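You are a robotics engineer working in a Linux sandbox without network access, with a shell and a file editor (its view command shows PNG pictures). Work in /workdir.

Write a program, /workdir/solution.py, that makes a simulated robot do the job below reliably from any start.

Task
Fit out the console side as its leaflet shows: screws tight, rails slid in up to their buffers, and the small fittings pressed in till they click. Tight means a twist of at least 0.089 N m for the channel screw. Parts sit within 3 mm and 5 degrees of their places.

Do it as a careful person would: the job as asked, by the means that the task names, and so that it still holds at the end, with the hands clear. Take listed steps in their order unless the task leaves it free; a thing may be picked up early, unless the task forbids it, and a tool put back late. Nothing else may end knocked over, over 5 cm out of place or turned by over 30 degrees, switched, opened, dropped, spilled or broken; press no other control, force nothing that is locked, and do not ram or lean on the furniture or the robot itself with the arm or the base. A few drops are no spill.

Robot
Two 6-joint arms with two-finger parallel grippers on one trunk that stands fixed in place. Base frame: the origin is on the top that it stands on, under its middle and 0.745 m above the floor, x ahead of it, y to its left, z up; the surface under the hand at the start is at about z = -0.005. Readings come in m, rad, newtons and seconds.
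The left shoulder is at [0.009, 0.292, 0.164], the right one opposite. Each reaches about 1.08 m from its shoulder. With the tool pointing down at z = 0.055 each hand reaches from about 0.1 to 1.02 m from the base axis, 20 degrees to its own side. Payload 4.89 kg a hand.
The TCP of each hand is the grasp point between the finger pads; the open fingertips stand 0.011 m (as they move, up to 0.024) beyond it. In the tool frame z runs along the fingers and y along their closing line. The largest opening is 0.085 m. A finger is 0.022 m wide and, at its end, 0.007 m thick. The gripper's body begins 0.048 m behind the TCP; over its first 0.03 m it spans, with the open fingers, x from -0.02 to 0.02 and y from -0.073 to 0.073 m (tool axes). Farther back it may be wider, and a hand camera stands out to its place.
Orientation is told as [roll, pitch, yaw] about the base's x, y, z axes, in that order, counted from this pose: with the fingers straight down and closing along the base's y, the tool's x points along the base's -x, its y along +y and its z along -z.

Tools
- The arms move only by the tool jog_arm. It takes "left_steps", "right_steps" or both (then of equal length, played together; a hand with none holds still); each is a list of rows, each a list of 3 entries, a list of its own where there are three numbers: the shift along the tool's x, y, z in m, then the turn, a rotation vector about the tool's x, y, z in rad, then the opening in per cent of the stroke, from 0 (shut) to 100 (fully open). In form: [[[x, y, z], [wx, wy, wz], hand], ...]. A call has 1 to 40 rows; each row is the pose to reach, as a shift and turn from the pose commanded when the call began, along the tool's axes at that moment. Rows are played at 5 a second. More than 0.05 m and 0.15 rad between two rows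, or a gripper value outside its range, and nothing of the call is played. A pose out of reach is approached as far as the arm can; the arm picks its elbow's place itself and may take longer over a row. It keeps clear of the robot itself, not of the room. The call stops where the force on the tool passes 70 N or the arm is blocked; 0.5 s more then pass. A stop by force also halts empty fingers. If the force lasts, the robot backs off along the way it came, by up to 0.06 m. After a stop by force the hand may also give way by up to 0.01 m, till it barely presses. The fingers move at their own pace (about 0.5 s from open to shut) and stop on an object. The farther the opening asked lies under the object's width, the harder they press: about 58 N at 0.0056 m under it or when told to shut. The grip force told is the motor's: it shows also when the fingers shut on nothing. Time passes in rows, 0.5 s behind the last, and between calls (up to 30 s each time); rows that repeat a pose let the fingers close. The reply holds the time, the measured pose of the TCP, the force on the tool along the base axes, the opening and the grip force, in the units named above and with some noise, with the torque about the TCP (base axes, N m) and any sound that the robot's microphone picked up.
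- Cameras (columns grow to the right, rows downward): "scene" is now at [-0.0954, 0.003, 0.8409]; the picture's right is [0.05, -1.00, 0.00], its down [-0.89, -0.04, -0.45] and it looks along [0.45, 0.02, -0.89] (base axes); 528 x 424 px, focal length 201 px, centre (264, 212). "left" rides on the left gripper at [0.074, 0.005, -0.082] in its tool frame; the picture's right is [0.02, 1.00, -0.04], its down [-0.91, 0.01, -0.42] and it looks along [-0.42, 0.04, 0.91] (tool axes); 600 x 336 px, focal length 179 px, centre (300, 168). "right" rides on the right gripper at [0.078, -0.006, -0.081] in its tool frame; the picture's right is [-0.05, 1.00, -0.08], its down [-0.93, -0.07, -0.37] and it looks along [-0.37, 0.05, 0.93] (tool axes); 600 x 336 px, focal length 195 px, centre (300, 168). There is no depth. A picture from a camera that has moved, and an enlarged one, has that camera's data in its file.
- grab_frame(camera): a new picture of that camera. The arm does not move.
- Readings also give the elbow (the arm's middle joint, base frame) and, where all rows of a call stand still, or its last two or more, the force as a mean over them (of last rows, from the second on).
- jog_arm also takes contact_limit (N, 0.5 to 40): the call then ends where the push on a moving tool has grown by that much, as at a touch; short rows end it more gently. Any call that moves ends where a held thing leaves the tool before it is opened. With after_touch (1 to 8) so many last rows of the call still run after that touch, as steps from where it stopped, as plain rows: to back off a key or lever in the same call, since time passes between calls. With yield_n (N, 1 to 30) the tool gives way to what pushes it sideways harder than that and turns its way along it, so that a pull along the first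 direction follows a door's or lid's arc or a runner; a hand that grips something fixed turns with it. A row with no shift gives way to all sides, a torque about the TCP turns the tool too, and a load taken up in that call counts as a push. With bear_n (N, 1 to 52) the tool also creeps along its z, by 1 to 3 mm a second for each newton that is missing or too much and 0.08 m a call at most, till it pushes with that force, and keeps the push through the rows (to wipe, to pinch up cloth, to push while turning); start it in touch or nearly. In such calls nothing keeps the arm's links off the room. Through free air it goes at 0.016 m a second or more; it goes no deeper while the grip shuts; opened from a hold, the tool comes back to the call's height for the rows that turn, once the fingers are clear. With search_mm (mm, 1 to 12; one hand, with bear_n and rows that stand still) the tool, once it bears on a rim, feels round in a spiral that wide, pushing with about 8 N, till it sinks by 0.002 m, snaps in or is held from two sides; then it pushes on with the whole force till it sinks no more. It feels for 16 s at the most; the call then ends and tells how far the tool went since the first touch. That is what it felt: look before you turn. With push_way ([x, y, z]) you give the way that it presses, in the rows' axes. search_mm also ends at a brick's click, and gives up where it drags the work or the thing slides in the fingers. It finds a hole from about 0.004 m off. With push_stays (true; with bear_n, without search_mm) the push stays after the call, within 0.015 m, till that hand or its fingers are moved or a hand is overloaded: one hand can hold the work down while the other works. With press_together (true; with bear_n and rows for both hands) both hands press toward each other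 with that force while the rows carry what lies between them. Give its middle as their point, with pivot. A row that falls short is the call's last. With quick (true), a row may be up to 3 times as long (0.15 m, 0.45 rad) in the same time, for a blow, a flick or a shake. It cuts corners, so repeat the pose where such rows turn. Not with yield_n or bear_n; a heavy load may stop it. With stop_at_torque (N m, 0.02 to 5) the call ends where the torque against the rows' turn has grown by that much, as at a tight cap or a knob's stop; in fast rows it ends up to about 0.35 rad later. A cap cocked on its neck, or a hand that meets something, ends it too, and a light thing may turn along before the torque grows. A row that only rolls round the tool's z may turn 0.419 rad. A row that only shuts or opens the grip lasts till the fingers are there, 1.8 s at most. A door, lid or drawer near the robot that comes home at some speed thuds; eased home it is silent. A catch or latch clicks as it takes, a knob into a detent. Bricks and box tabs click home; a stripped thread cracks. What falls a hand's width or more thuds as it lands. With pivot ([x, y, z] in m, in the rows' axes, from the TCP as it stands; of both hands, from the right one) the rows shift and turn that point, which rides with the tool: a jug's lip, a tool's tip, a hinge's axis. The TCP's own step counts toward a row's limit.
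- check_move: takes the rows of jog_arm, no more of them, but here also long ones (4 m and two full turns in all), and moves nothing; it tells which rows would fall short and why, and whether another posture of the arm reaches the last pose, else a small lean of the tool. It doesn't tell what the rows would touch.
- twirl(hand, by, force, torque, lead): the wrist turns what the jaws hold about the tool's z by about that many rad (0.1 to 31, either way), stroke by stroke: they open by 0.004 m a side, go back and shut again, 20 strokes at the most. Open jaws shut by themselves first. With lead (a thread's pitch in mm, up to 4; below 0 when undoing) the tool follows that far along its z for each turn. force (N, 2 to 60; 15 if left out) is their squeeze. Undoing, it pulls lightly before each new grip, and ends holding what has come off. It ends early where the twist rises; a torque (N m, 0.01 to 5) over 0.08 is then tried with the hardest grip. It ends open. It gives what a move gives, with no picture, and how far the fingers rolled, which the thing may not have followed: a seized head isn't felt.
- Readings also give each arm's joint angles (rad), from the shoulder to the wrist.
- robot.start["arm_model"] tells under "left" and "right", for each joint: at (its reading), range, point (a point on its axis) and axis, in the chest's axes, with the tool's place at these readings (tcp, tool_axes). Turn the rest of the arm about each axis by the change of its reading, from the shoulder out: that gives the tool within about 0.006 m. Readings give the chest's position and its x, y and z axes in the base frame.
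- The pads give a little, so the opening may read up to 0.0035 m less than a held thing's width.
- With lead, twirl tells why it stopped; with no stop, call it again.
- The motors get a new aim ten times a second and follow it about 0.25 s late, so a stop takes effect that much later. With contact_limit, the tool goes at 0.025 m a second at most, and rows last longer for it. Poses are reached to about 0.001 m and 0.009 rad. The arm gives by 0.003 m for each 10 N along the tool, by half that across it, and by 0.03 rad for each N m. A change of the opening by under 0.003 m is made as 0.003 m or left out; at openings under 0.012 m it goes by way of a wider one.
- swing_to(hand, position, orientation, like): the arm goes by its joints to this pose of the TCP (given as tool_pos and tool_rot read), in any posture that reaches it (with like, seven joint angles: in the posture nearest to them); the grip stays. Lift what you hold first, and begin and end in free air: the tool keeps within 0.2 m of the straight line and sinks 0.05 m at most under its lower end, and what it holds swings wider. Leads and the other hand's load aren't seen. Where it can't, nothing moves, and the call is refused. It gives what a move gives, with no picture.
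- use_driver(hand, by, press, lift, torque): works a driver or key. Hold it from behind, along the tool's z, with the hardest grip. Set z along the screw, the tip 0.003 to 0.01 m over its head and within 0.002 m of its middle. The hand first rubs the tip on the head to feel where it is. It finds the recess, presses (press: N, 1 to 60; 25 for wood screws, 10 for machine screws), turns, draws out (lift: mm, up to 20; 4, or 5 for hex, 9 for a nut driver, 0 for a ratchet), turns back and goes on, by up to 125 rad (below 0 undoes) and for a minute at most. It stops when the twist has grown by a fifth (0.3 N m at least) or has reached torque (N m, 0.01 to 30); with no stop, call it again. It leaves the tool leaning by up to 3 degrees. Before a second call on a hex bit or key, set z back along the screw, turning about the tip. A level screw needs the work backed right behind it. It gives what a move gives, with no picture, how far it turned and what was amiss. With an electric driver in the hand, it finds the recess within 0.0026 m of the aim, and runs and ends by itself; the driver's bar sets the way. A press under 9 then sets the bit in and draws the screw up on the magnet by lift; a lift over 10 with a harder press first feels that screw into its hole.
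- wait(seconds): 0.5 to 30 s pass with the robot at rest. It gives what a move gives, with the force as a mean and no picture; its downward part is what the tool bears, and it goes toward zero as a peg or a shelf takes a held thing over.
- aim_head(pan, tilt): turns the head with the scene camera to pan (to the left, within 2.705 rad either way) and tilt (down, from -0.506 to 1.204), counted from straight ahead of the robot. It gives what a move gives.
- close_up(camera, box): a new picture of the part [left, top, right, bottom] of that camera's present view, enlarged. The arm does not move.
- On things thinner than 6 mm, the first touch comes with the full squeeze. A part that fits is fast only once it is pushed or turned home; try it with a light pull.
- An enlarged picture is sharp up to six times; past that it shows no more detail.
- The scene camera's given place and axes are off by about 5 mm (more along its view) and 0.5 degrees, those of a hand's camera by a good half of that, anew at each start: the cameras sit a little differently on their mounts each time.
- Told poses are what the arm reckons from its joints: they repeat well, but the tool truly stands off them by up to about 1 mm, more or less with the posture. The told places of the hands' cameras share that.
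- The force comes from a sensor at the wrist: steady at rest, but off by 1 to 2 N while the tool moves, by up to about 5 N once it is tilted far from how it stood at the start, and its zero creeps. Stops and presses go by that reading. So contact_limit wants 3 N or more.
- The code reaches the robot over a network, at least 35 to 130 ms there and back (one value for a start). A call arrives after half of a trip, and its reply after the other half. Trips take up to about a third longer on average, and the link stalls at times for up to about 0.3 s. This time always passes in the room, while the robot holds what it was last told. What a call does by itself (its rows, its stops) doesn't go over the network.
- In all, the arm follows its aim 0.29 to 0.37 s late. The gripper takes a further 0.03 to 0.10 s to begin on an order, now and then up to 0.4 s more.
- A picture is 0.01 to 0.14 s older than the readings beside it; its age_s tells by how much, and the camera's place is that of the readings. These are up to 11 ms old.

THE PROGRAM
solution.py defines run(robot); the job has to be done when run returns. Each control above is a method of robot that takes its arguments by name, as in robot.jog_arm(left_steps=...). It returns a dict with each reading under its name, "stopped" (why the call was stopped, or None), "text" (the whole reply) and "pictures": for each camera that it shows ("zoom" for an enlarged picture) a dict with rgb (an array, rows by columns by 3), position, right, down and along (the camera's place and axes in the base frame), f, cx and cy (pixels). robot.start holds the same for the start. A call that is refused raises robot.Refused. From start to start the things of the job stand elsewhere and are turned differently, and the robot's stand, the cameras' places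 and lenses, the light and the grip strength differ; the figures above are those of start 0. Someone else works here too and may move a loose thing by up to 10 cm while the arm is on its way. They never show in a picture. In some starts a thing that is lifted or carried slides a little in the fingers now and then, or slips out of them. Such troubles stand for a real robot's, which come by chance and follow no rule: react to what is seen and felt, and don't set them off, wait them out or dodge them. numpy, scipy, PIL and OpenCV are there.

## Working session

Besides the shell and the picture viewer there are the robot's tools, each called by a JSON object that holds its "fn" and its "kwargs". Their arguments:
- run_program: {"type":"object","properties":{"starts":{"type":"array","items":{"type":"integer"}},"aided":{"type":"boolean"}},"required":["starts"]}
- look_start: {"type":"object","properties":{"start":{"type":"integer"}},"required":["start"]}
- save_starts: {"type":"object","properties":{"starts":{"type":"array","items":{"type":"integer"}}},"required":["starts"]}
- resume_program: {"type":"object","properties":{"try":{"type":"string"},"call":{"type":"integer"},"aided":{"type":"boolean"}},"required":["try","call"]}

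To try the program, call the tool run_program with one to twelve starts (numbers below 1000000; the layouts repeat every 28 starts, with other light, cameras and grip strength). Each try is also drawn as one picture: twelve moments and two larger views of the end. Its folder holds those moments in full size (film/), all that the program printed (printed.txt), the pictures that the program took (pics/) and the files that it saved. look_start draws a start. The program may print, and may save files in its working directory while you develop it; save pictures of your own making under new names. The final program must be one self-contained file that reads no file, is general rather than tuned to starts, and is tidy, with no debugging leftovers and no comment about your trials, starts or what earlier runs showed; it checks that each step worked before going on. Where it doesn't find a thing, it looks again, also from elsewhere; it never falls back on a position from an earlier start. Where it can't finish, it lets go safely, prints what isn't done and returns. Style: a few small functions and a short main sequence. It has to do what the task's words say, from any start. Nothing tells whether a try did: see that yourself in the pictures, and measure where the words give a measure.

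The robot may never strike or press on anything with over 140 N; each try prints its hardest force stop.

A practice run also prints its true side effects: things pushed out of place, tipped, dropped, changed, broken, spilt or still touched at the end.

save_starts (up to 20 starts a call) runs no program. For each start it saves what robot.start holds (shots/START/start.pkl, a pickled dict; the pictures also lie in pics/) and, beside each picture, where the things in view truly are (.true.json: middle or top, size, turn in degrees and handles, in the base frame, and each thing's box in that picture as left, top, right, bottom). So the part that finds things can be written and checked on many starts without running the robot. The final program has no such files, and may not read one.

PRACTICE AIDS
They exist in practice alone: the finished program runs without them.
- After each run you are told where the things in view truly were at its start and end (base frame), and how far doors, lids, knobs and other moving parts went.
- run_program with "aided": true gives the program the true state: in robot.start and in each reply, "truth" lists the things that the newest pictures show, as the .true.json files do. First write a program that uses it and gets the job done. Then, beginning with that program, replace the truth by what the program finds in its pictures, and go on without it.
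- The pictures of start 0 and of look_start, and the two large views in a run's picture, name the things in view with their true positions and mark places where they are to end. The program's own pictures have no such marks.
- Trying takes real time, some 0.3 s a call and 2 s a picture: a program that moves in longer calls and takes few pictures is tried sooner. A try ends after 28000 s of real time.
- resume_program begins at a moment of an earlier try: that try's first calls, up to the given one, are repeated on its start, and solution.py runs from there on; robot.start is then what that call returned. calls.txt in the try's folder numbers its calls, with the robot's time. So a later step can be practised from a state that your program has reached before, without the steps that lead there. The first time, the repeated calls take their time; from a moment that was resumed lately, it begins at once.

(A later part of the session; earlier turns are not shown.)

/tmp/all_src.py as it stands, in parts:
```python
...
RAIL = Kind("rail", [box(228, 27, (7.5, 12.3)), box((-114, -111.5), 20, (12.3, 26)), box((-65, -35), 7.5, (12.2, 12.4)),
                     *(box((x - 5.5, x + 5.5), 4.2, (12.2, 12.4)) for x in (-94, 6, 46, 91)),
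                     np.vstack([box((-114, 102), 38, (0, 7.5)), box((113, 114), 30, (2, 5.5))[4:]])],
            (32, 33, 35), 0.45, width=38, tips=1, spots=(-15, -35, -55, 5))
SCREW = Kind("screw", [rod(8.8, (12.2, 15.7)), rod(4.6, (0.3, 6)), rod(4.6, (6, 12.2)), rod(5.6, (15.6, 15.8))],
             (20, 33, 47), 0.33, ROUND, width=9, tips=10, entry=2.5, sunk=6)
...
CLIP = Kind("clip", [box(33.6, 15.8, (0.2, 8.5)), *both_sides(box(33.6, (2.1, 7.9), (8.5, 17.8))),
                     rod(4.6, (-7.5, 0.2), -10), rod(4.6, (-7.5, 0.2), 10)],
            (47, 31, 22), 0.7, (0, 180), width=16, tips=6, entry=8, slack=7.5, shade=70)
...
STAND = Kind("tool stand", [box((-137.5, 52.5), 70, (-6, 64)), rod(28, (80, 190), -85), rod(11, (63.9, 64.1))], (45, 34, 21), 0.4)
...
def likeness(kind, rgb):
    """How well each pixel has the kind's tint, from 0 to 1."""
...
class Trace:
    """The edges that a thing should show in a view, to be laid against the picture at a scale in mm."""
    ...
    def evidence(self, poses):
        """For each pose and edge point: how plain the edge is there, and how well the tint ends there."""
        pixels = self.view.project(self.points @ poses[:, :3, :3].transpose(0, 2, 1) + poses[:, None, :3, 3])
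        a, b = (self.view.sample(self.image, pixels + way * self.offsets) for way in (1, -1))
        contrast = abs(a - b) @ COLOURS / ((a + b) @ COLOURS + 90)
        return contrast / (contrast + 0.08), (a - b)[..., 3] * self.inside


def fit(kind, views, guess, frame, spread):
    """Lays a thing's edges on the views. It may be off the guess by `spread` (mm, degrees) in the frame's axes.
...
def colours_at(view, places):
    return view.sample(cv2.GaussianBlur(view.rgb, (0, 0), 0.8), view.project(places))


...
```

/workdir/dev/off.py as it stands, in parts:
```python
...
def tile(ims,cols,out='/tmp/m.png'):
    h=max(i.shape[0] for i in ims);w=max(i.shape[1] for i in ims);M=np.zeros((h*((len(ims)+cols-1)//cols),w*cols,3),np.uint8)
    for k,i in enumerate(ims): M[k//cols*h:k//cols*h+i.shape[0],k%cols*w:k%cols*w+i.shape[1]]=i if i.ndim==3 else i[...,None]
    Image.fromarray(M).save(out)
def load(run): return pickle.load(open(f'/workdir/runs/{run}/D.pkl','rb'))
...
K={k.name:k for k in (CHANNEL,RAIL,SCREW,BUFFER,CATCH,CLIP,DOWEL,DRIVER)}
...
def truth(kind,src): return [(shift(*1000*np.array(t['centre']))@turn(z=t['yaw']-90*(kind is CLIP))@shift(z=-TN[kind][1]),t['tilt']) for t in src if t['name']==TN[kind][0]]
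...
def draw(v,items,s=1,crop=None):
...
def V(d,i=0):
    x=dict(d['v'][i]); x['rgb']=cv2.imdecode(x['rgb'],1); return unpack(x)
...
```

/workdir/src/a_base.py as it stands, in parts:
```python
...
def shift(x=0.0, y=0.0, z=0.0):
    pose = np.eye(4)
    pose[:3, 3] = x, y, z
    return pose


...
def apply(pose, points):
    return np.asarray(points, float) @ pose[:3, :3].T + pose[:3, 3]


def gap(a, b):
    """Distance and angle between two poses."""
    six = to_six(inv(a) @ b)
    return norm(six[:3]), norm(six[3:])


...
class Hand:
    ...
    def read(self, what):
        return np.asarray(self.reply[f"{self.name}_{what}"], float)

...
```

{"fn": "run_program", "kwargs": {"starts": [11,32,36,15,16,39,42,2,3,13], "aided": true}}

```text
start 11: the program ran to its end; ended at 1260 s after 846 calls; force stops 0; side effects: none; picture: runs/053_start11/film.png
truly, at the start (base frame, m): runner channel middle [0.18, 0.397, 0.01], turned -97.0 degrees; runner rail middle [0.35, 0.411, 0.019], turned -79.0 degrees; runner channel middle [0.272, 0.41, 0.01], turned -84.0 degrees; runner rail middle [0.442, 0.391, 0.019], turned -97.0 degrees; runner buffer middle [0.296, -0.137, 0.023], turned -99.0 degrees; release catch middle [0.32, -0.196, 0.018], turned -90.0 degrees; panel clip middle [0.276, -0.256, 0.018], turned 0.0 degrees; runner buffer middle [0.278, -0.182, 0.023], turned -98.0 degrees; release catch middle [0.32, -0.286, 0.018], turned -90.0 degrees; panel clip middle [0.275, -0.321, 0.018], turned 0.0 degrees; channel screw middle [0.228, -0.166, 0.015], turned -90.0 degrees; channel screw middle [0.228, -0.216, 0.015], turned -90.0 degrees; fluted dowel middle [0.184, -0.301, 0.016], turned -90.0 degrees; fluted dowel middle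 [0.184, -0.341, 0.016], turned -90.0 degrees; console side leaflet middle [0.59, 0.162, 0.13], turned -84.0 degrees; electric cross screwdriver middle [0.52, -0.228, 0.156], turned -106.0 degrees
truly, at the end (base frame, m): runner channel middle [0.347, 0.094, 0.043], turned -90.0 degrees; runner rail middle [0.347, 0.103, 0.054], turned -91.0 degrees; runner channel middle [0.257, 0.094, 0.043], turned -90.0 degrees; runner rail middle [0.256, 0.104, 0.054], turned -90.0 degrees; runner buffer middle [0.256, -0.019, 0.052], turned -90.0 degrees; release catch middle [0.257, 0.154, 0.059], turned -90.0 degrees; panel clip middle [0.256, -0.058, 0.044], turned 89.0 degrees; runner buffer middle [0.346, -0.019, 0.052], turned -91.0 degrees; release catch middle [0.347, 0.153, 0.059], turned -91.0 degrees; panel clip middle [0.346, -0.058, 0.044], turned 88.0 degrees; channel screw middle [0.257, 0.164, 0.037], turned -145.0 degrees; fluted dowel middle [0.409, 0.183, 0.041], turned -91.0 degrees; fluted dowel middle [0.409, 0.073, 0.041], turned -90.0 degrees; fluted dowel middle [0.408, -0.037, 0.041], turned -90.0 degrees; console side middle [0.302, 0.073, 0.03], turned -90.0 degrees; console side leaflet middle [0.59, 0.162, 0.13], turned -84.0 degrees
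truly, parts that move: way bar (green end pushed in: it drives in; red: o slides from -5 (shut) to 5 (open) mm: 5 at the start, 5 to 5 on the way, 5 at the end; electric cross screwdriver shaft turns from 0 (shut) to 360 (open) degrees: 0.1 at the start, 0.1 to 0.1 on the way, 0.1 at the end
The console side is fitted out.
calls 846 cpu 70 real 1469

start 32: the program ran to its end; ended at 1318 s after 953 calls; force stops 0; side effects: none; picture: runs/053_start32/film.png
truly, at the start (base frame, m): runner channel middle [0.186, 0.399, 0.004], turned -81.0 degrees; runner rail middle [0.324, 0.408, 0.013], turned -81.0 degrees; runner channel middle [0.256, 0.406, 0.004], turned -85.0 degrees; runner rail middle [0.398, 0.459, 0.012], turned -62.0 degrees; runner buffer middle [0.265, -0.145, 0.018], turned -86.0 degrees; release catch middle [0.327, -0.193, 0.012], turned -87.0 degrees; panel clip middle [0.287, -0.255, 0.012], turned 3.0 degrees; runner buffer middle [0.284, -0.185, 0.018], turned -95.0 degrees; release catch middle [0.332, -0.283, 0.012], turned -87.0 degrees; panel clip middle [0.29, -0.32, 0.012], turned 3.0 degrees; channel screw middle [0.234, -0.168, 0.009], turned -87.0 degrees; channel screw middle [0.237, -0.218, 0.009], turned -87.0 degrees; channel screw middle [0.239, -0.268, 0.009], turned -87.0 degrees; channel screw middle [0.242, -0.318, 0.009], turned -87.0 degrees; fluted dowel middle [0.194, -0.226, 0.01], turned -87.0 degrees; fluted dowel middle [0.196, -0.266, 0.01], turned -87.0 degrees
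truly, at the end (base frame, m): runner channel middle [0.336, 0.098, 0.037], turned -87.0 degrees; runner rail middle [0.245, 0.103, 0.049], turned -87.0 degrees; runner channel middle [0.246, 0.093, 0.037], turned -87.0 degrees; runner rail middle [0.336, 0.107, 0.049], turned -87.0 degrees; runner buffer middle [0.253, -0.019, 0.046], turned -87.0 degrees; release catch middle [0.242, 0.153, 0.053], turned -87.0 degrees; panel clip middle [0.287, -0.255, 0.012], turned 3.0 degrees; runner buffer middle [0.343, -0.015, 0.046], turned -86.0 degrees; release catch middle [0.333, 0.157, 0.053], turned -87.0 degrees; panel clip middle [0.29, -0.32, 0.012], turned 3.0 degrees; channel screw middle [0.242, 0.163, 0.032], turned -127.0 degrees; channel screw middle [0.249, 0.048, 0.032], turned -128.0 degrees; fluted dowel middle [0.189, -0.146, 0.01], turned -87.0 degrees; fluted dowel middle [0.192, -0.186, 0.01], turned -87.0 degrees; fluted dowel middle [0.194, -0.226, 0.01], turned -87.0 degrees; fluted dowel middle [0.196, -0.266, 0.01], turned -87.0 degrees
truly, parts that move: way bar (green end pushed in: it drives in; red: o slides from -5 (shut) to 5 (open) mm: 5 at the start, 5 to 5 on the way, 5 at the end; electric cross screwdriver shaft turns from 0 (shut) to 360 (open) degrees: -7590.9 at the start, -7590.9 to -7590.9 on the way, -7590.9 at the end
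#621 TROUBLE no clip is to be seen
#692 TROUBLE no clip is to be seen
#754 TROUBLE no clip is to be seen
#816 TROUBLE no clip is to be seen
#887 TROUBLE no clip is to be seen
#949 TROUBLE no clip is to be seen
Stopped: no clip is to be seen. Not done: the fitting of each clip, dowel.
calls 953 cpu 147 real 1298

start 36: the program ran to its end; ended at 1340 s after 834 calls; force stops 0; side effects: none; picture: runs/053_start36/film.png
truly, at the start (base frame, m): runner channel middle [0.2, 0.369, 0.009], turned -86.0 degrees; runner rail middle [0.366, 0.391, 0.018], turned -86.0 degrees; runner channel middle [0.29, 0.381, 0.009], turned -84.0 degrees; runner rail middle [0.462, 0.416, 0.018], turned -90.0 degrees; runner buffer middle [0.368, -0.18, 0.023], turned -68.0 degrees; release catch middle [0.404, -0.216, 0.017], turned -84.0 degrees; panel clip middle [0.366, -0.28, 0.017], turned 6.0 degrees; runner buffer middle [0.367, -0.231, 0.023], turned -97.0 degrees; release catch middle [0.413, -0.305, 0.017], turned -84.0 degrees; panel clip middle [0.373, -0.345, 0.017], turned 6.0 degrees; channel screw middle [0.309, -0.196, 0.014], turned -84.0 degrees; channel screw middle [0.314, -0.245, 0.014], turned -84.0 degrees; channel screw middle [0.32, -0.295, 0.014], turned -84.0 degrees; channel screw middle [0.325, -0.345, 0.014], turned -84.0 degrees; fluted dowel middle [0.281, -0.335, 0.015], turned -84.0 degrees; fluted dowel middle [0.285, -0.374, 0.015], turned -84.0 degrees
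truly, at the end (base frame, m): runner channel middle [0.398, 0.076, 0.042], turned -84.0 degrees; runner rail middle [0.308, 0.076, 0.054], turned -84.0 degrees; runner channel middle [0.308, 0.067, 0.042], turned -84.0 degrees; runner rail middle [0.397, 0.086, 0.054], turned -84.0 degrees; runner buffer middle [0.32, -0.046, 0.051], turned -84.0 degrees; release catch middle [0.302, 0.125, 0.058], turned -84.0 degrees; panel clip middle [0.325, -0.085, 0.043], turned 96.0 degrees; runner buffer middle [0.409, -0.037, 0.051], turned -84.0 degrees; release catch middle [0.391, 0.135, 0.058], turned -84.0 degrees; panel clip middle [0.414, -0.075, 0.043], turned 97.0 degrees; channel screw middle [0.301, 0.136, 0.037], turned -139.0 degrees; fluted dowel middle [0.45, 0.171, 0.041], turned -82.0 degrees; fluted dowel middle [0.462, 0.062, 0.041], turned -73.0 degrees; console side middle [0.355, 0.05, 0.029], turned -84.0 degrees; console side leaflet middle [0.641, 0.224, 0.129], turned -82.0 degrees; cross screwdriver middle [0.51, -0.253, 0.097], turned -99.0 degrees
truly, parts that move: way bar (green end pushed in: it drives in; red: o slides from -5 (shut) to 5 (open) mm: 5 at the start, 5 to 5 on the way, 5 at the end; electric cross screwdriver shaft turns from 0 (shut) to 360 (open) degrees: 0.1 at the start, 0.1 to 0.1 on the way, 0.1 at the end
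#393 STOP stopped in row 6 (left hand): the held thing left the tool; the commanded pose is now the measured one
#393 TROUBLE the left arm was stopped in row 6 (left hand): the held thing left the tool; the commanded pose is n
The console side is fitted out.
calls 834 cpu 88 real 1479

start 15: the program ran to its end; ended at 1657 s after 920 calls; force stops 0; side effects: none; picture: runs/053_start15/film.png
truly, at the start (base frame, m): runner channel middle [0.135, 0.233, 0.004], turned -65.0 degrees; runner rail middle [0.304, 0.28, 0.014], turned -83.0 degrees; runner channel middle [0.217, 0.26, 0.004], turned -71.0 degrees; runner rail middle [0.386, 0.286, 0.014], turned -86.0 degrees; runner buffer middle [0.366, -0.267, 0.018], turned -101.0 degrees; release catch middle [0.39, -0.322, 0.013], turned -79.0 degrees; panel clip middle [0.358, -0.39, 0.013], turned 11.0 degrees; runner buffer middle [0.334, -0.304, 0.018], turned -73.0 degrees; release catch middle [0.407, -0.41, 0.013], turned -79.0 degrees; panel clip middle [0.371, -0.453, 0.013], turned 11.0 degrees; fluted dowel middle [0.247, -0.294, 0.011], turned -79.0 degrees; fluted dowel middle [0.255, -0.333, 0.011], turned -79.0 degrees; console side leaflet middle [0.591, 0.039, 0.124], turned -72.0 degrees; electric cross screwdriver middle [0.572, -0.343, 0.151], turned -115.0 degrees; way bar (green end pushed in: it drives in; red: o middle [0.568, -0.341, 0.1], slid to 0.005 (shut -0.005, open 0.005); cross screwdriver middle [0.608, -0.267, 0.093], turned -115.0 degrees
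truly, at the end (base frame, m): runner channel middle [0.359, -0.031, 0.037], turned -79.0 degrees; runner rail middle [0.269, -0.039, 0.049], turned -79.0 degrees; runner channel middle [0.27, -0.049, 0.037], turned -79.0 degrees; runner rail middle [0.357, -0.021, 0.049], turned -79.0 degrees; runner buffer middle [0.292, -0.159, 0.047], turned -79.0 degrees; release catch middle [0.259, 0.01, 0.053], turned -79.0 degrees; panel clip middle [0.3, -0.198, 0.039], turned 101.0 degrees; runner buffer middle [0.381, -0.142, 0.047], turned -79.0 degrees; release catch middle [0.347, 0.028, 0.053], turned -79.0 degrees; panel clip middle [0.215, -0.026, 0.042], turned -68.0 degrees; channel screw middle [0.257, 0.02, 0.032], turned -120.0 degrees; fluted dowel middle [0.247, -0.294, 0.011], turned -79.0 degrees; console side middle [0.319, -0.06, 0.025], turned -79.0 degrees
truly, parts that move: way bar (green end pushed in: it drives in; red: o slides from -5 (shut) to 5 (open) mm: 5 at the start, 5 to 5 on the way, 5 at the end; electric cross screwdriver shaft turns from 0 (shut) to 360 (open) degrees: 0.1 at the start, 0.1 to 0.1 on the way, 0.1 at the end
#89 not taken channel w55.2 True
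#239 TROUBLE the screw meets something on its way
#242 STOP stopped in row 22 (left hand): the held thing left the tool; the commanded pose is now the measured one
#242 TROUBLE the left arm was stopped in row 22 (left hand): the held thing left the tool; the commanded pose is 
#277 no plan screw
#277 TROUBLE the screw cannot be gripped
#313 not taken screw w16.5 True
Stopped: the left arm has no free way. Not done: the fitting of each clip, dowel.
calls 920 cpu 352 real 1907

start 16: the program ran to its end; ended at 1353 s after 869 calls; force stops 0; side effects: none; picture: runs/053_start16/film.png
truly, at the start (base frame, m): runner channel middle [0.174, 0.233, 0.003], turned -77.0 degrees; runner rail middle [0.362, 0.282, 0.013], turned -82.0 degrees; runner channel middle [0.251, 0.244, 0.003], turned -78.0 degrees; runner rail middle [0.426, 0.256, 0.013], turned -83.0 degrees; runner buffer middle [0.349, -0.292, 0.017], turned -92.0 degrees; release catch middle [0.384, -0.35, 0.012], turned -84.0 degrees; panel clip middle [0.347, -0.414, 0.012], turned 6.0 degrees; runner buffer middle [0.328, -0.34, 0.017], turned -85.0 degrees; release catch middle [0.394, -0.439, 0.012], turned -84.0 degrees; panel clip middle [0.354, -0.479, 0.012], turned 6.0 degrees; fluted dowel middle [0.244, -0.31, 0.01], turned -84.0 degrees; fluted dowel middle [0.248, -0.35, 0.01], turned -84.0 degrees; fluted dowel middle [0.253, -0.39, 0.01], turned -84.0 degrees; fluted dowel middle [0.257, -0.429, 0.01], turned -84.0 degrees; console side leaflet middle [0.587, 0.047, 0.123], turned -84.0 degrees; electric cross screwdriver middle [0.502, -0.426, 0.15], turned -101.0 degrees
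truly, at the end (base frame, m): runner channel middle [0.377, -0.058, 0.036], turned -83.0 degrees; runner rail middle [0.376, -0.049, 0.048], turned -84.0 degrees; runner channel middle [0.288, -0.068, 0.036], turned -84.0 degrees; runner rail middle [0.286, -0.059, 0.048], turned -84.0 degrees; runner buffer middle [0.3, -0.181, 0.046], turned -84.0 degrees; release catch middle [0.281, -0.009, 0.052], turned -83.0 degrees; panel clip middle [0.304, -0.219, 0.038], turned 97.0 degrees; runner buffer middle [0.39, -0.17, 0.046], turned -83.0 degrees; release catch middle [0.37, 0.001, 0.052], turned -83.0 degrees; panel clip middle [0.394, -0.209, 0.038], turned 96.0 degrees; fluted dowel middle [0.234, -0.041, 0.037], turned -129.0 degrees; console side middle [0.335, -0.084, 0.024], turned -84.0 degrees
truly, parts that move: way bar (green end pushed in: it drives in; red: o slides from -5 (shut) to 5 (open) mm: 5 at the start, 5 to 5 on the way, 5 at the end
#707 STOP stopped in row 12 (left hand): the held thing left the tool; the commanded pose is now the measured one
#707 TROUBLE the left arm was stopped in row 12 (left hand): the held thing left the tool; the commanded pose is 
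#740 not taken dowel w18.1 False
#853 TROUBLE the left arm has no free way
#856 TROUBLE the left arm has no free way
#859 TROUBLE the left arm has no free way
#862 TROUBLE the left arm has no free way
Stopped: the left arm has no free way. Not done: the fitting of each dowel.
calls 869 cpu 204 real 1512

start 39: the program ran to its end; ended at 1463 s after 921 calls; force stops 0; side effects: none; picture: runs/053_start39/film.png
truly, at the start (base frame, m): runner channel middle [0.18, 0.397, 0.01], turned -97.0 degrees; runner rail middle [0.35, 0.411, 0.019], turned -79.0 degrees; runner channel middle [0.272, 0.41, 0.01], turned -84.0 degrees; runner rail middle [0.442, 0.391, 0.019], turned -97.0 degrees; runner buffer middle [0.296, -0.137, 0.023], turned -99.0 degrees; release catch middle [0.32, -0.196, 0.018], turned -90.0 degrees; panel clip middle [0.276, -0.256, 0.018], turned 0.0 degrees; runner buffer middle [0.278, -0.182, 0.023], turned -98.0 degrees; release catch middle [0.32, -0.286, 0.018], turned -90.0 degrees; panel clip middle [0.275, -0.321, 0.018], turned 0.0 degrees; electric cross screwdriver middle [0.52, -0.228, 0.156], turned -106.0 degrees; console side leaflet middle [0.59, 0.162, 0.13], turned -84.0 degrees; way bar (green end pushed in: it drives in; red: o middle [0.516, -0.227, 0.105], slid to 0.005 (shut -0.005, open 0.005); cross screwdriver middle [0.545, -0.148, 0.098], turned -106.0 degrees; electric cross screwdriver shaft middle [0.521, -0.228, 0.052], turned to 0.1 degrees (shut 0.0, open 360.0); tool block middle [0.533, -0.187, 0.032], turned -106.0 degrees
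truly, at the end (base frame, m): runner channel middle [0.346, 0.095, 0.043], turned -90.0 degrees; runner rail middle [0.346, 0.104, 0.054], turned -90.0 degrees; runner channel middle [0.256, 0.095, 0.043], turned -90.0 degrees; runner rail middle [0.256, 0.104, 0.054], turned -90.0 degrees; runner buffer middle [0.256, -0.018, 0.052], turned -90.0 degrees; release catch middle [0.256, 0.154, 0.059], turned -90.0 degrees; panel clip middle [0.255, -0.057, 0.044], turned 90.0 degrees; runner buffer middle [0.346, -0.018, 0.052], turned -90.0 degrees; release catch middle [0.346, 0.154, 0.059], turned -90.0 degrees; panel clip middle [0.345, -0.057, 0.044], turned 89.0 degrees; channel screw middle [0.257, 0.165, 0.037], turned -160.0 degrees; fluted dowel middle [0.409, 0.183, 0.042], turned -89.0 degrees; fluted dowel middle [0.408, 0.073, 0.041], turned -89.0 degrees; fluted dowel middle [0.407, -0.037, 0.042], turned -89.0 degrees; console side leaflet middle [0.59, 0.162, 0.13], turned -84.0 degrees; console side middle [0.301, 0.074, 0.03], turned -90.0 degrees
truly, parts that move: way bar (green end pushed in: it drives in; red: o slides from -5 (shut) to 5 (open) mm: 5 at the start, 5 to 5 on the way, 5 at the end; electric cross screwdriver shaft turns from 0 (shut) to 360 (open) degrees: 0.1 at the start, -7519.2 to 0.1 on the way, -7519.2 at the end
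#112 STOP stopped in row 6 (left hand): the held thing left the tool; the commanded pose is now the measured one
#112 TROUBLE the left arm was stopped in row 6 (left hand): the held thing left the tool; the commanded pose is n
#156 STOP stopped in row 5 (left hand): the held thing left the tool; the commanded pose is now the measured one
#156 TROUBLE the left arm was stopped in row 5 (left hand): the held thing left the tool; the commanded pose is n
The console side is fitted out.
calls 921 cpu 117 real 1640

start 42: the program ran to its end; ended at 1438 s after 911 calls; force stops 0; side effects: none; picture: runs/053_start42/film.png
truly, at the start (base frame, m): runner channel middle [0.222, 0.368, 0.007], turned -106.0 degrees; runner rail middle [0.415, 0.408, 0.016], turned -83.0 degrees; runner channel middle [0.324, 0.379, 0.007], turned -99.0 degrees; runner rail middle [0.471, 0.423, 0.016], turned -82.0 degrees; runner buffer middle [0.376, -0.172, 0.021], turned -96.0 degrees; release catch middle [0.397, -0.218, 0.015], turned -87.0 degrees; panel clip middle [0.356, -0.28, 0.015], turned 3.0 degrees; runner buffer middle [0.358, -0.204, 0.021], turned -95.0 degrees; release catch middle [0.401, -0.308, 0.015], turned -87.0 degrees; panel clip middle [0.359, -0.345, 0.015], turned 3.0 degrees; channel screw middle [0.303, -0.193, 0.012], turned -87.0 degrees; channel screw middle [0.306, -0.243, 0.012], turned -87.0 degrees; channel screw middle [0.308, -0.293, 0.012], turned -87.0 degrees; channel screw middle [0.311, -0.342, 0.012], turned -87.0 degrees; fluted dowel middle [0.259, -0.17, 0.013], turned -87.0 degrees; fluted dowel middle [0.261, -0.21, 0.013], turned -87.0 degrees
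truly, at the end (base frame, m): runner channel middle [0.407, 0.073, 0.04], turned -87.0 degrees; runner rail middle [0.316, 0.078, 0.052], turned -87.0 degrees; runner channel middle [0.317, 0.069, 0.04], turned -87.0 degrees; runner rail middle [0.406, 0.082, 0.052], turned -87.0 degrees; runner buffer middle [0.323, -0.044, 0.049], turned -87.0 degrees; release catch middle [0.314, 0.128, 0.056], turned -87.0 degrees; panel clip middle [0.325, -0.083, 0.041], turned 93.0 degrees; runner buffer middle [0.413, -0.04, 0.049], turned -87.0 degrees; release catch middle [0.404, 0.132, 0.056], turned -87.0 degrees; panel clip middle [0.414, -0.078, 0.041], turned 93.0 degrees; channel screw middle [0.313, 0.139, 0.035], turned -127.0 degrees; channel screw middle [0.319, 0.024, 0.035], turned -129.0 degrees; fluted dowel middle [0.464, 0.165, 0.039], turned 123.0 degrees; fluted dowel middle [0.47, 0.056, 0.039], turned -87.0 degrees; fluted dowel middle [0.475, -0.054, 0.039], turned -87.0 degrees; console side leaflet middle [0.653, 0.186, 0.127], turned -90.0 degrees
truly, parts that move: way bar (green end pushed in: it drives in; red: o slides from -5 (shut) to 5 (open) mm: 5 at the start, 5 to 5 on the way, 5 at the end
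#618 STOP stopped in row 19 (left hand): the held thing left the tool; the commanded pose is now the measured one
#618 TROUBLE the left arm was stopped in row 19 (left hand): the held thing left the tool; the commanded pose is 
The console side is fitted out.
calls 911 cpu 114 real 1580

start 2: the program ran to its end; ended at 1340 s after 845 calls; force stops 0; side effects: none; picture: runs/053_start2/film.png
truly, at the start (base frame, m): runner channel middle [0.212, 0.383, 0.004], turned -90.0 degrees; runner rail middle [0.359, 0.39, 0.014], turned -90.0 degrees; runner channel middle [0.276, 0.39, 0.004], turned -92.0 degrees; runner rail middle [0.432, 0.368, 0.014], turned -86.0 degrees; runner buffer middle [0.315, -0.165, 0.018], turned -72.0 degrees; release catch middle [0.335, -0.216, 0.013], turned -90.0 degrees; panel clip middle [0.291, -0.277, 0.013], turned 0.0 degrees; runner buffer middle [0.295, -0.206, 0.018], turned -89.0 degrees; release catch middle [0.336, -0.306, 0.013], turned -90.0 degrees; panel clip middle [0.292, -0.342, 0.013], turned 0.0 degrees; fluted dowel middle [0.2, -0.162, 0.011], turned -90.0 degrees; fluted dowel middle [0.2, -0.202, 0.011], turned -90.0 degrees; fluted dowel middle [0.2, -0.242, 0.011], turned -90.0 degrees; fluted dowel middle [0.201, -0.282, 0.011], turned -90.0 degrees; fluted dowel middle [0.201, -0.322, 0.011], turned -90.0 degrees; fluted dowel middle [0.201, -0.362, 0.011], turned -90.0 degrees
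truly, at the end (base frame, m): runner channel middle [0.358, 0.075, 0.037], turned -90.0 degrees; runner rail middle [0.357, 0.084, 0.049], turned -90.0 degrees; runner channel middle [0.268, 0.074, 0.037], turned -90.0 degrees; runner rail middle [0.268, 0.084, 0.049], turned -90.0 degrees; runner buffer middle [0.268, -0.039, 0.047], turned -90.0 degrees; release catch middle [0.357, 0.134, 0.053], turned -90.0 degrees; panel clip middle [0.269, -0.077, 0.039], turned 90.0 degrees; runner buffer middle [0.359, -0.038, 0.047], turned -90.0 degrees; release catch middle [0.268, 0.134, 0.053], turned -90.0 degrees; panel clip middle [0.359, -0.077, 0.039], turned 91.0 degrees; channel screw middle [0.268, 0.145, 0.032], turned -163.0 degrees; channel screw middle [0.268, 0.03, 0.032], turned -146.0 degrees; fluted dowel middle [0.419, 0.164, 0.036], turned -90.0 degrees; fluted dowel middle [0.42, 0.054, 0.036], turned -90.0 degrees; fluted dowel middle [0.421, -0.056, 0.036], turned -89.0 degrees; console side leaflet middle [0.571, 0.22, 0.124], turned -90.0 degrees
truly, parts that move: way bar (green end pushed in: it drives in; red: o slides from -5 (shut) to 5 (open) mm: 5 at the start, 5 to 5 on the way, 5 at the end; electric cross screwdriver shaft turns from 0 (shut) to 360 (open) degrees: 0.1 at the start, -7627.4 to 0.1 on the way, -7627.4 at the end
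The console side is fitted out.
calls 845 cpu 73 real 1496

start 3: the program ran to its end; ended at 1437 s after 900 calls; force stops 0; side effects: none; picture: runs/053_start3/film.png
truly, at the start (base frame, m): runner channel middle [0.189, 0.327, 0.008], turned -95.0 degrees; runner rail middle [0.343, 0.335, 0.017], turned -87.0 degrees; runner channel middle [0.279, 0.323, 0.008], turned -88.0 degrees; runner rail middle [0.453, 0.368, 0.017], turned -102.0 degrees; runner buffer middle [0.296, -0.221, 0.022], turned -101.0 degrees; release catch middle [0.359, -0.269, 0.016], turned -87.0 degrees; panel clip middle [0.318, -0.331, 0.016], turned 3.0 degrees; runner buffer middle [0.317, -0.261, 0.022], turned -99.0 degrees; release catch middle [0.364, -0.359, 0.016], turned -87.0 degrees; panel clip middle [0.322, -0.396, 0.016], turned 3.0 degrees; fluted dowel middle [0.223, -0.261, 0.014], turned -87.0 degrees; fluted dowel middle [0.225, -0.301, 0.014], turned -87.0 degrees; cross screwdriver middle [0.563, -0.212, 0.096], turned -95.0 degrees; electric cross screwdriver middle [0.554, -0.296, 0.154], turned -95.0 degrees; console side middle [0.324, 0.0, 0.028], turned -87.0 degrees; console side leaflet middle [0.633, 0.114, 0.128], turned -87.0 degrees
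truly, at the end (base frame, m): runner channel middle [0.368, 0.023, 0.041], turned -87.0 degrees; runner rail middle [0.278, 0.027, 0.052], turned -87.0 degrees; runner channel middle [0.278, 0.018, 0.041], turned -87.0 degrees; runner rail middle [0.367, 0.032, 0.052], turned -87.0 degrees; runner buffer middle [0.284, -0.095, 0.05], turned -87.0 degrees; release catch middle [0.275, 0.076, 0.057], turned -87.0 degrees; panel clip middle [0.376, -0.129, 0.042], turned 93.0 degrees; runner buffer middle [0.374, -0.09, 0.05], turned -87.0 degrees; release catch middle [0.364, 0.082, 0.057], turned -87.0 degrees; panel clip middle [0.286, -0.134, 0.042], turned 93.0 degrees; channel screw middle [0.274, 0.088, 0.035], turned -126.0 degrees; fluted dowel middle [0.425, 0.115, 0.04], turned -84.0 degrees; fluted dowel middle [0.431, 0.005, 0.04], turned -87.0 degrees; fluted dowel middle [0.437, -0.105, 0.04], turned -84.0 degrees; console side middle [0.324, -0.001, 0.028], turned -87.0 degrees; console side leaflet middle [0.633, 0.114, 0.128], turned -87.0 degrees
truly, parts that move: way bar (green end pushed in: it drives in; red: o slides from -5 (shut) to 5 (open) mm: 5 at the start, 5 to 5 on the way, 5 at the end; electric cross screwdriver shaft turns from 0 (shut) to 360 (open) degrees: 0.1 at the start, -7638.7 to 0.1 on the way, -7638.7 at the end
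#492 TROUBLE the catch meets something on its way
The console side is fitted out.
calls 900 cpu 99 real 1588

start 13: the program ran to its end; ended at 1482 s after 925 calls; force stops 0; side effects: none; picture: runs/053_start13/film.png
truly, at the start (base frame, m): runner channel middle [0.19, 0.402, 0.008], turned -100.0 degrees; runner rail middle [0.361, 0.406, 0.018], turned -83.0 degrees; runner channel middle [0.279, 0.4, 0.008], turned -89.0 degrees; runner rail middle [0.448, 0.381, 0.018], turned -103.0 degrees; runner buffer middle [0.273, -0.138, 0.022], turned -103.0 degrees; release catch middle [0.317, -0.2, 0.017], turned -92.0 degrees; panel clip middle [0.271, -0.259, 0.017], turned -2.0 degrees; runner buffer middle [0.273, -0.199, 0.022], turned -92.0 degrees; release catch middle [0.315, -0.29, 0.017], turned -92.0 degrees; panel clip middle [0.27, -0.324, 0.017], turned -2.0 degrees; electric cross screwdriver middle [0.532, -0.249, 0.155], turned -107.0 degrees; console side leaflet middle [0.614, 0.131, 0.128], turned -92.0 degrees; way bar (green end pushed in: it drives in; red: o middle [0.528, -0.247, 0.104], slid to 0.005 (shut -0.005, open 0.005); cross screwdriver middle [0.558, -0.169, 0.097], turned -107.0 degrees; electric cross screwdriver shaft middle [0.533, -0.249, 0.051], turned to 0.1 degrees (shut 0.0, open 360.0); tool block middle [0.546, -0.208, 0.031], turned -107.0 degrees
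truly, at the end (base frame, m): runner channel middle [0.349, 0.09, 0.041], turned -92.0 degrees; runner rail middle [0.349, 0.099, 0.053], turned -92.0 degrees; runner channel middle [0.259, 0.092, 0.041], turned -92.0 degrees; runner rail middle [0.259, 0.101, 0.053], turned -91.0 degrees; runner buffer middle [0.256, -0.021, 0.051], turned -91.0 degrees; release catch middle [0.26, 0.151, 0.057], turned -91.0 degrees; panel clip middle [0.255, -0.06, 0.043], turned 88.0 degrees; runner buffer middle [0.346, -0.023, 0.051], turned -91.0 degrees; release catch middle [0.35, 0.149, 0.057], turned -91.0 degrees; panel clip middle [0.345, -0.062, 0.043], turned 88.0 degrees; channel screw middle [0.261, 0.162, 0.036], turned -145.0 degrees; fluted dowel middle [0.413, 0.177, 0.04], turned -91.0 degrees; fluted dowel middle [0.197, 0.073, 0.04], turned -92.0 degrees; console side middle [0.304, 0.07, 0.029], turned -92.0 degrees; console side leaflet middle [0.614, 0.131, 0.128], turned -92.0 degrees
truly, parts that move: way bar (green end pushed in: it drives in; red: o slides from -5 (shut) to 5 (open) mm: 5 at the start, 5 to 5 on the way, 5 at the end; electric cross screwdriver shaft turns from 0 (shut) to 360 (open) degrees: 0.1 at the start, 0.1 to 0.1 on the way, 0.1 at the end
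#460 STOP stopped in row 6 (left hand): the held thing left the tool; the commanded pose is now the measured one
#460 TROUBLE the left arm was stopped in row 6 (left hand): the held thing left the tool; the commanded pose is n
#752 STOP stopped in row 6 (left hand): the held thing left the tool; the commanded pose is now the measured one
#752 TROUBLE the left arm was stopped in row 6 (left hand): the held thing left the tool; the commanded pose is n
The console side is fitted out.
calls 925 cpu 99 real 1649
```

```bash
cd /workdir; cat dev/off.py; grep -E "clip|cal " runs/053_start32/log.txt | head -20 | cut -c1-160
```

```text
import glob,json,pickle,sys,time,re
_src=''.join(open(f).read() for f in sorted(glob.glob('/workdir/src/*.py')))
open('/tmp/all_src.py','w').write(_src)
exec(compile(_src,'/tmp/all_src.py','exec'))
from PIL import Image
np.set_printoptions(precision=2,suppress=True,linewidth=200)
def six(p): return np.r_[p[:3,3],Rotation.from_matrix(p[:3,:3]).as_euler('xyz',degrees=True)]
def loadpic(f,corr=np.eye(4)):
    p=json.load(open(f[:-4]+'.json'));p['rgb']=np.array(Image.open(f).convert('RGB'));return View(p,corr)
def unpack(d):
    v=View.__new__(View);v.__dict__.update(d);v.rgb=v.rgb.astype(np.float32);return v
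def ortho(v,P,xr,yr,s,gamma=1,grid=10):
    xs=np.arange(xr[0],xr[1],1/s);ys=np.arange(yr[1],yr[0],-1/s)
    X,Y=np.meshgrid(xs,ys);px=v.project(apply(P,np.dstack([X,Y,0*X]))).astype(np.float32)
    im=cv2.remap(v.rgb,px,None,cv2.INTER_CUBIC);im=(255*(np.clip(im,0,255)/255)**gamma).astype(np.uint8)
    if grid:
        for x in range(int(np.ceil(xr[0]/grid))*grid,int(xr[1]),grid):
            c=int(round((x-xr[0])*s));im[::4,min(c,im.shape[1]-1)]=(0,255,0);cv2.putText(im,str(x),(c+1,10),0,.33,(255,255,0))
        for y in range(int(np.ceil(yr[0]/grid))*grid,int(yr[1]),grid):
            r=min(int(round((yr[1]-y)*s)),im.shape[0]-1);im[r,::4]=(0,255,0);cv2.putText(im,str(y),(1,r-1),0,.33,(255,255,0))
    return im
def tile(ims,cols,out='/tmp/m.png'):
    h=max(i.shape[0] for i in ims);w=max(i.shape[1] for i in ims);M=np.zeros((h*((len(ims)+cols-1)//cols),w*cols,3),np.uint8)
    for k,i in enumerate(ims): M[k//cols*h:k//cols*h+i.shape[0],k%cols*w:k%cols*w+i.shape[1]]=i if i.ndim==3 else i[...,None]
    Image.fromarray(M).save(out)
def load(run): return pickle.load(open(f'/workdir/runs/{run}/D.pkl','rb'))
def small(im,s): return cv2.resize(np.asarray(im).astype(np.uint8),None,fx=s,fy=s,interpolation=cv2.INTER_AREA)
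K={k.name:k for k in (CHANNEL,RAIL,SCREW,BUFFER,CATCH,CLIP,DOWEL,DRIVER)}
TN={CHANNEL:('runner channel',3.75),RAIL:('runner rail',13),SCREW:('channel screw',8),BUFFER:('runner buffer',10.5),CATCH:('release catch',5),CLIP:('panel clip',5),DOWEL:('fluted dowel',15),DRIVER:('electric cross screwdriver',153)}
def truth(kind,src): return [(shift(*1000*np.array(t['centre']))@turn(z=t['yaw']-90*(kind is CLIP))@shift(z=-TN[kind][1]),t['tilt']) for t in src if t['name']==TN[kind][0]]
def whiteof(D):
    PN=[d for d in D if d['tag']=='cal'][0]['PN']; v=unpack([d for d in D if d['tag']=='done'][0]['v']); wh=np.median(v.sample(v.rgb,v.project(apply(PN,[(x,0,0) for x in range(-30,60,10)]))),0); return wh/wh.mean()
def viewof(d,wh=1,hand='L',PN=None):
    v=unpack(d['v']); v.rgb=(v.rgb/wh).astype(np.float32)
    if 'screens' not in d['v']:
        v.screens=[] if 'scene' in d['tag'] else finger_solids(d[hand],d['w'] if hand=='L' else 70)
        if PN is not None: v.screens.append(planes_of(box((195,435),(-140,40),(-42,TRAY_TOP)))@inv(PN))
    return v
def draw(v,items,s=1,crop=None):
    im=np.clip(v.rgb,0,255).astype(np.uint8); im=cv2.resize(im,None,fx=s,fy=s,interpolation=cv2.INTER_CUBIC if s>1 else cv2.INTER_AREA)
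    for kind,P,*txt in items:
        t=Trace(kind,P,v,.3)
        px=(v.project(apply(P,t.points))+.5)*s
        for p,i in zip(px,t.inside): im[int(p[1]),int(p[0])]=(0,255,0) if i else (255,255,0)
        if txt and len(px): cv2.putText(im,txt[0],tuple(px.mean(0).astype(int)+(8,0)),0,.4,(0,255,255))
    if crop and len(px):
        c=np.clip(px.mean(0).astype(int),(crop[0]//2,crop[1]//2),(im.shape[1]-crop[0]//2,im.shape[0]-crop[1]//2)); im=im[c[1]-crop[1]//2:c[1]+crop[1]//2,c[0]-crop[0]//2:c[0]+crop[0]//2]
    return im
K.update({k.name:k for k in (BIT,STAND,LEAFLET)})
def V(d,i=0):
    x=dict(d['v'][i]); x['rgb']=cv2.imdecode(x['rgb'],1); return unpack(x)
def at(D,n,kind=None): return [d for d in D if d.get('n')==n and kind in(None,d['kind'])][-1]
def roomof(D,n=1e9):
    s=[d for d in D if d['tag']=='snap' and d['n']<=n][-1]; room=Room([d for d in D if d['tag']=='cal'][1]['PN'])
    room.things=[Thing(K[k],np.array(p),f,m) for k,p,f,m in s['things']]; return room
def dd(D,n,i=-1,s=.7):
    d=[d for d in D if d.get('n')==n and 'v' in d][i]; return draw(V(d),[(K[d['kind']],d['P'])] if 'P' in d else [],s=s)
def track(D,name,a=0,b=1e9,near=None,r=15):
    PN=[d for d in D if d['tag']=='cal'][1]['PN']; last=None
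    for d in D:
        if a<=d.get('n',-1)<=b and d.get('T'):
            H=[(*apply(inv(PN),1000*np.array(t['centre'])).round(1).tolist(),t.get('yaw'),t.get('tilt')) for t in d['T'] if t['name']==name]
            H=[h for h in H if near is None or norm(np.subtract(h[:2],near))<r]
            if H and H!=last: print(d['n'],H)
            last=H or last
def fakehand(room,side=1):
    class H:
        aim=room.panel@shift(0,0,200); width=20
        def grip(o): pass
        def reaches(*a): return True
    H.side=side; H.opening=20; H.load=None; H.neutral=turn(z=-45*side)@DOWN; H.aim=H.aim@H.neutral; return H
def pp(room,P): P=inv(room.panel)@P; return np.round([*P[:3,3],np.degrees(np.arccos(np.clip(P[2,2],-1,1))),np.degrees(np.arctan2(P[1,2],P[0,2]))]).astype(int)
def glances(run):
    # picture number of each grab_frame call of the left hand
    L=sorted((int(re.search(r'(\d+)_left.png',f).group(1)),f) for f in glob.glob(f'runs/{run}/pics/*_left.png'))
    C=[int(l.split()[0]) for l in open(f'runs/{run}/calls.txt') if 'grab_frame' in l]
    return dict(zip(C[::-1],[f for _,f in L][::-1]))
#28 cal right [292.3 75.2 33.6 0.0 0.0 -86.8] [0.1 -2.0 8.0 0.0 0.0 -0.2] [0.98 0.98 1.04]
#58 cal left [292.1 75.3 33.3 0.0 0.0 -86.6] [-0.1 -0.2 -0.2 0.0 0.0 0.2] [0.98 0.98 1.04]
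#64  find clip 0.33[395 -24]
#64  find clip 0.33[395 -24]
#560 PART clip
#567  find clip 0.35[394 -25]
#567  find clip 0.35[394 -25]
#582  find clip 0.30[394 -25]
#582  find clip 0.32[400 44]
#597  find clip 0.34[394 -25] 0.33[329 -25]
#597  find clip 0.33[329 -25]
#612  find clip 0.36[394 -25] 0.34[329 -25]
#612  find clip 0.36[394 -25]
#621 !! TROUBLE no clip is to be seen
#629  find clip 0.37[394 -25] 0.34[329 -25]
#629  find clip 0.37[394 -25]
#644  find clip
#644  find clip 0.34[400 44]
#659  find clip 0.32[394 -25] 0.32[329 -25]
#659  find clip 0.32[394 -25] 0.32[394 -25] 0.31[329 -25]
```

```bash
cd /workdir && cat > /tmp/a.py <<'EOF'
exec(open('dev/off.py').read())
ims=[]
for run,n in (('053_start32',567),('053_start32',597),('053_start11',64),('053_start2',64)):
    D=load(run); d=[x for x in D if x['tag']=='find' and x['kind']=='clip' and x['n']>=n-3][0]
    v=V(d,0); PN=d['PN']
    for u in (329.5,394.5):
        P,q=fit(CLIP,[V(d,0),V(d,1)],PN@shift(u,-24,-26),PN@shift(u,-24,-26),(2,2,0,0,0,3))
        c=colours_at(v,apply(P,np.array([(x,y,17.8) for x in range(-12,13,4) for y in (-5,5)]))).mean(0)
        g=colours_at(v,apply(P,np.array([(x,y,0) for x in range(-12,13,4) for y in (-25,25)]))).mean(0)
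        t=Trace(CLIP,P,v,.35); e,ti=t.evidence(P[None])
        print(run,u,'%.2f'%q,c,100*c/c.sum(),likeness(CLIP,c),'ground',g,100*g/g.sum(),likeness(CLIP,g),'%.2f %.2f'%(e.mean(),ti.mean()))
    ims.append(draw(v,[(CLIP,P)],s=1.0,crop=(400,220)))
tile(ims,2)
EOF
python3 /tmp/a.py
```

```text
053_start32 329.5 0.27 [122.22  82.74  64.67] [45.33 30.69 23.99] 0.18235832 ground [143.72 107.76  75.04] [44.02 33.   22.98] 0.06601991 0.44 0.04
053_start32 394.5 0.35 [93.3  58.36 41.35] [48.34 30.24 21.42] 0.62395245 ground [108.16  80.1   55.13] [44.44 32.91 22.65] 0.29131132 0.42 0.03
053_start32 329.5 0.31 [97.49 56.97 36.49] [51.06 29.84 19.11] 0.61326885 ground [125.65  93.35  64.59] [44.31 32.92 22.78] 0.1413235 0.55 0.10
053_start32 394.5 0.32 [93.62 55.32 35.34] [50.81 30.02 19.18] 0.66588956 ground [121.54  91.83  64.58] [43.73 33.04 23.24] 0.15609938 0.56 0.12
053_start11 329.5 0.50 [90.2  65.75 52.05] [43.37 31.61 25.02] 0.49331322 ground [124.93 105.98  69.94] [41.53 35.23 23.25] 0.09649402 0.53 0.13
053_start11 394.5 0.51 [72.81 49.85 35.72] [45.97 31.48 22.55] 0.8445456 ground [102.5   87.27  56.82] [41.57 35.39 23.04] 0.22898772 0.47 0.10
053_start2 329.5 0.51 [87.67 57.7  47.32] [45.5  29.95 24.56] 0.6232307 ground [114.92  92.41  50.56] [44.56 35.83 19.6 ] 0.21443097 0.61 0.11
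053_start2 394.5 0.51 [71.36 44.04 34.26] [47.68 29.43 22.89] 0.8839412 ground [90.14 72.68 39.65] [44.52 35.9  19.58] 0.48668456 0.54 0.05
```

View /tmp/m.png

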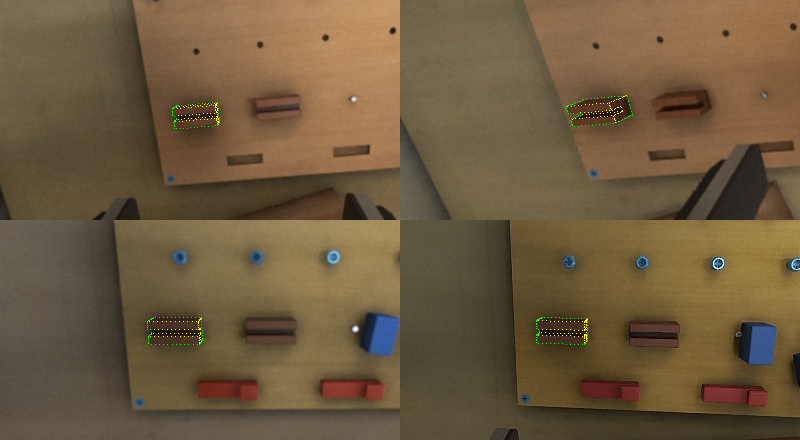

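```bash
cd /workdir && ls runs | tr '\n' ' ' | sed 's/_start/_/g' | cut -c1-900; cat > /tmp/b.py <<'EOF'
exec(open('dev/off.py').read())
import collections
# logged clearness per tag/kind in the last runs
S=collections.defaultdict(list)
for run in sorted(glob.glob('runs/05[23]_*')):
    for d in load(run[5:]):
        if 'q' in d and d['kind']: S[d['kind'],d['tag']].append(d['q'])
        if d['tag']=='find':
            T=truth(K[d['kind']],d['T'])
            for P,q in d['F']:
                if any(gap(P,Q)[0]<4 for Q,_ in T): S[d['kind'],'find'].append(q)
for k in sorted(S): print(k,len(S[k]),np.percentile(S[k],[0,5,25,50,90]).round(2))
EOF
python3 /tmp/b.py
```

```text
002_0 003_0 004_0 004_28 005_0 006_0 007_0 008_0 009_0 010_0 011_0 012_0 013_0 014_0 015_0 016_0 017_0 018_0 019_0 020_0 021_0 022_1 022_12 023_1 023_12 023_4 024_1 024_12 024_4 025_1 025_10 026_10 027_1 027_10 028_1 029_0 029_10 029_2 029_3 029_5 029_6 030_6 031_6 032_6 033_1 033_10 033_11 033_13 033_2 033_4 033_5 033_7 033_8 033_9 034_5 035_5 036_5 037_5 038_5 039_5 040_5 041_9 042_1 042_10 042_11 042_13 042_14 042_4 042_7 042_8 043_8 044_13 045_13 046_12 046_15 046_16 046_17 046_18 046_32 046_36 046_39 046_41 046_42 047_2 048_3 049_11 049_3 049_6 050_0 051_0 051_12 051_17 051_7 052_19 053_11 053_13 053_15 053_16 053_2 053_3 053_32 053_36 053_39 053_42 
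('bit', 'show_bit') 55 [0.71 0.91 1.12 1.31 1.56]
('buffer', 'check_load') 22 [0.62 0.65 0.71 0.8  0.88]
('buffer', 'find') 45 [0.75 0.77 0.85 0.87 0.96]
('buffer', 'spot') 44 [1.34 1.36 1.4  1.42 1.45]
('catch', 'check_load') 24 [0.19 0.56 0.86 0.96 1.07]
('catch', 'find') 44 [0.61 0.65 0.71 0.79 0.84]
('catch', 'spot') 90 [0.5  0.64 0.78 0.89 1.18]
('channel', 'check_load') 22 [0.78 0.82 0.96 1.08 1.2 ]
('channel', 'find') 34 [0.94 1.11 1.29 1.41 1.61]
('channel', 'inspect') 23 [0.88 0.99 1.14 1.19 1.38]
('channel', 'spot') 146 [0.38 0.5  0.7  1.17 1.38]
('clip', 'check_load') 19 [0.8  0.83 0.9  0.96 1.03]
('clip', 'find') 146 [0.12 0.17 0.29 0.34 0.51]
('clip', 'spot') 45 [0.58 0.66 0.77 0.9  1.09]
('dowel', 'check_load') 51 [0.92 1.08 1.26 1.38 1.52]
('dowel', 'find') 98 [0.34 0.49 0.66 0.76 0.86]
('dowel', 'spot') 118 [0.44 0.71 0.83 0.89 1.12]
('driver', 'show_bit') 55 [0.88 0.97 1.1  1.21 1.4 ]
('driver', 'spot') 22 [0.73 0.74 0.85 0.9  0.96]
('rail', 'check_load') 25 [0.78 0.94 1.03 1.07 1.15]
('rail', 'find') 50 [0.59 0.92 1.04 1.19 1.4 ]
('rail', 'inspect') 48 [0.18 0.32 0.46 0.63 1.11]
('rail', 'reseat_rails') 38 [0.92 0.93 0.96 0.98 1.07]
('rail', 'spot') 140 [0.4  0.43 0.56 1.15 1.3 ]
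('screw', 'check_load') 49 [0.39 0.53 0.77 0.88 1.07]
('screw', 'find') 88 [0.63 0.7  0.81 0.89 1.04]
('screw', 'inspect') 44 [0.5  0.52 0.59 0.63 0.84]
('screw', 'spot') 98 [0.18 0.56 1.48 1.6  1.8 ]
('tool stand', 'return_driver') 11 [0.41 0.43 0.7  0.79 1.02]
```

```bash
cd /workdir && for r in runs/05[23]_*; do echo -n "${r#runs/}: "; grep -E "inspect rail" $r/log.txt | awk '{printf "%s %s %s; ", $1,$4,$5}'; echo; done; cat > /tmp/a.py <<'EOF'
exec(open('dev/off.py').read())
D=load('053_start2'); ims=[]
ds=[d for d in D if d['tag']=='inspect' and d['kind']=='rail']
for d in ds[:3]: ims.append(draw(V(d,len(d['v'])-1),[(RAIL,d['P'])],s=.7))
ds=[d for d in D if d['tag']=='inspect' and d['kind']=='screw']
ims.append(draw(V(ds[0]),[(SCREW,ds[0]['P'])],s=.7))
for run in sorted(glob.glob('runs/05[23]_*')):
    for d in load(run[5:]):
        if d['tag']=='return_driver' and d['q']<.5: ims.append(draw(V(d),[(STAND,d['P'])],s=.7)); print(run,d['q'])
tile(ims[:6],3)
EOF
python3 /tmp/a.py
```

```text
052_start19: #449 0.61 [-0.3; #477 0.56 [0.3; 
053_start11: #443 0.42 [-0.2; #446 0.84 [0.6; #474 0.38 [0.3; #477 0.80 [0.5; #839 0.52 [-7.6; #842 0.70 [0.9; 
053_start13: #445 1.04 [0.9; #510 1.04 [0.6; #921 0.63 [-0.0; 
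053_start15: #615 0.78 [0.7; #643 0.67 [0.1; #717 0.44 [-0.9; #720 0.85 [0.0; 
053_start16: #412 0.35 [0.4; #415 0.95 [1.1; #443 0.31 [0.4; #446 1.02 [0.9; 
053_start2: #445 0.33 [0.8; #448 1.16 [1.4; #482 0.42 [1.1; #485 1.13 [0.9; #562 0.58 [-8.0; #565 0.83 [0.3; 
053_start3: #418 0.56 [0.5; #446 0.64 [0.5; #889 0.47 [-8.4; #892 0.75 [0.0; 
053_start32: #444 0.18 [-0.6; #447 0.92 [-0.1; #475 0.20 [-0.1; #478 0.85 [0.2; 
053_start36: #443 0.41 [-5.7; #446 1.17 [0.5; #474 0.40 [-6.6; #477 1.18 [0.8; #824 0.63 [-7.8; #827 0.81 [-0.2; 
053_start39: #529 0.49 [-7.3; #532 1.11 [1.0; #560 0.47 [0.1; #563 1.11 [0.7; 
053_start42: #435 0.56 [-0.6; #463 0.46 [-0.3; #466 0.91 [0.3; #901 0.36 [-0.6; #904 0.77 [-0.1; 
runs/053_start13 0.41464754625486405
runs/053_start3 0.44747839917840904
```

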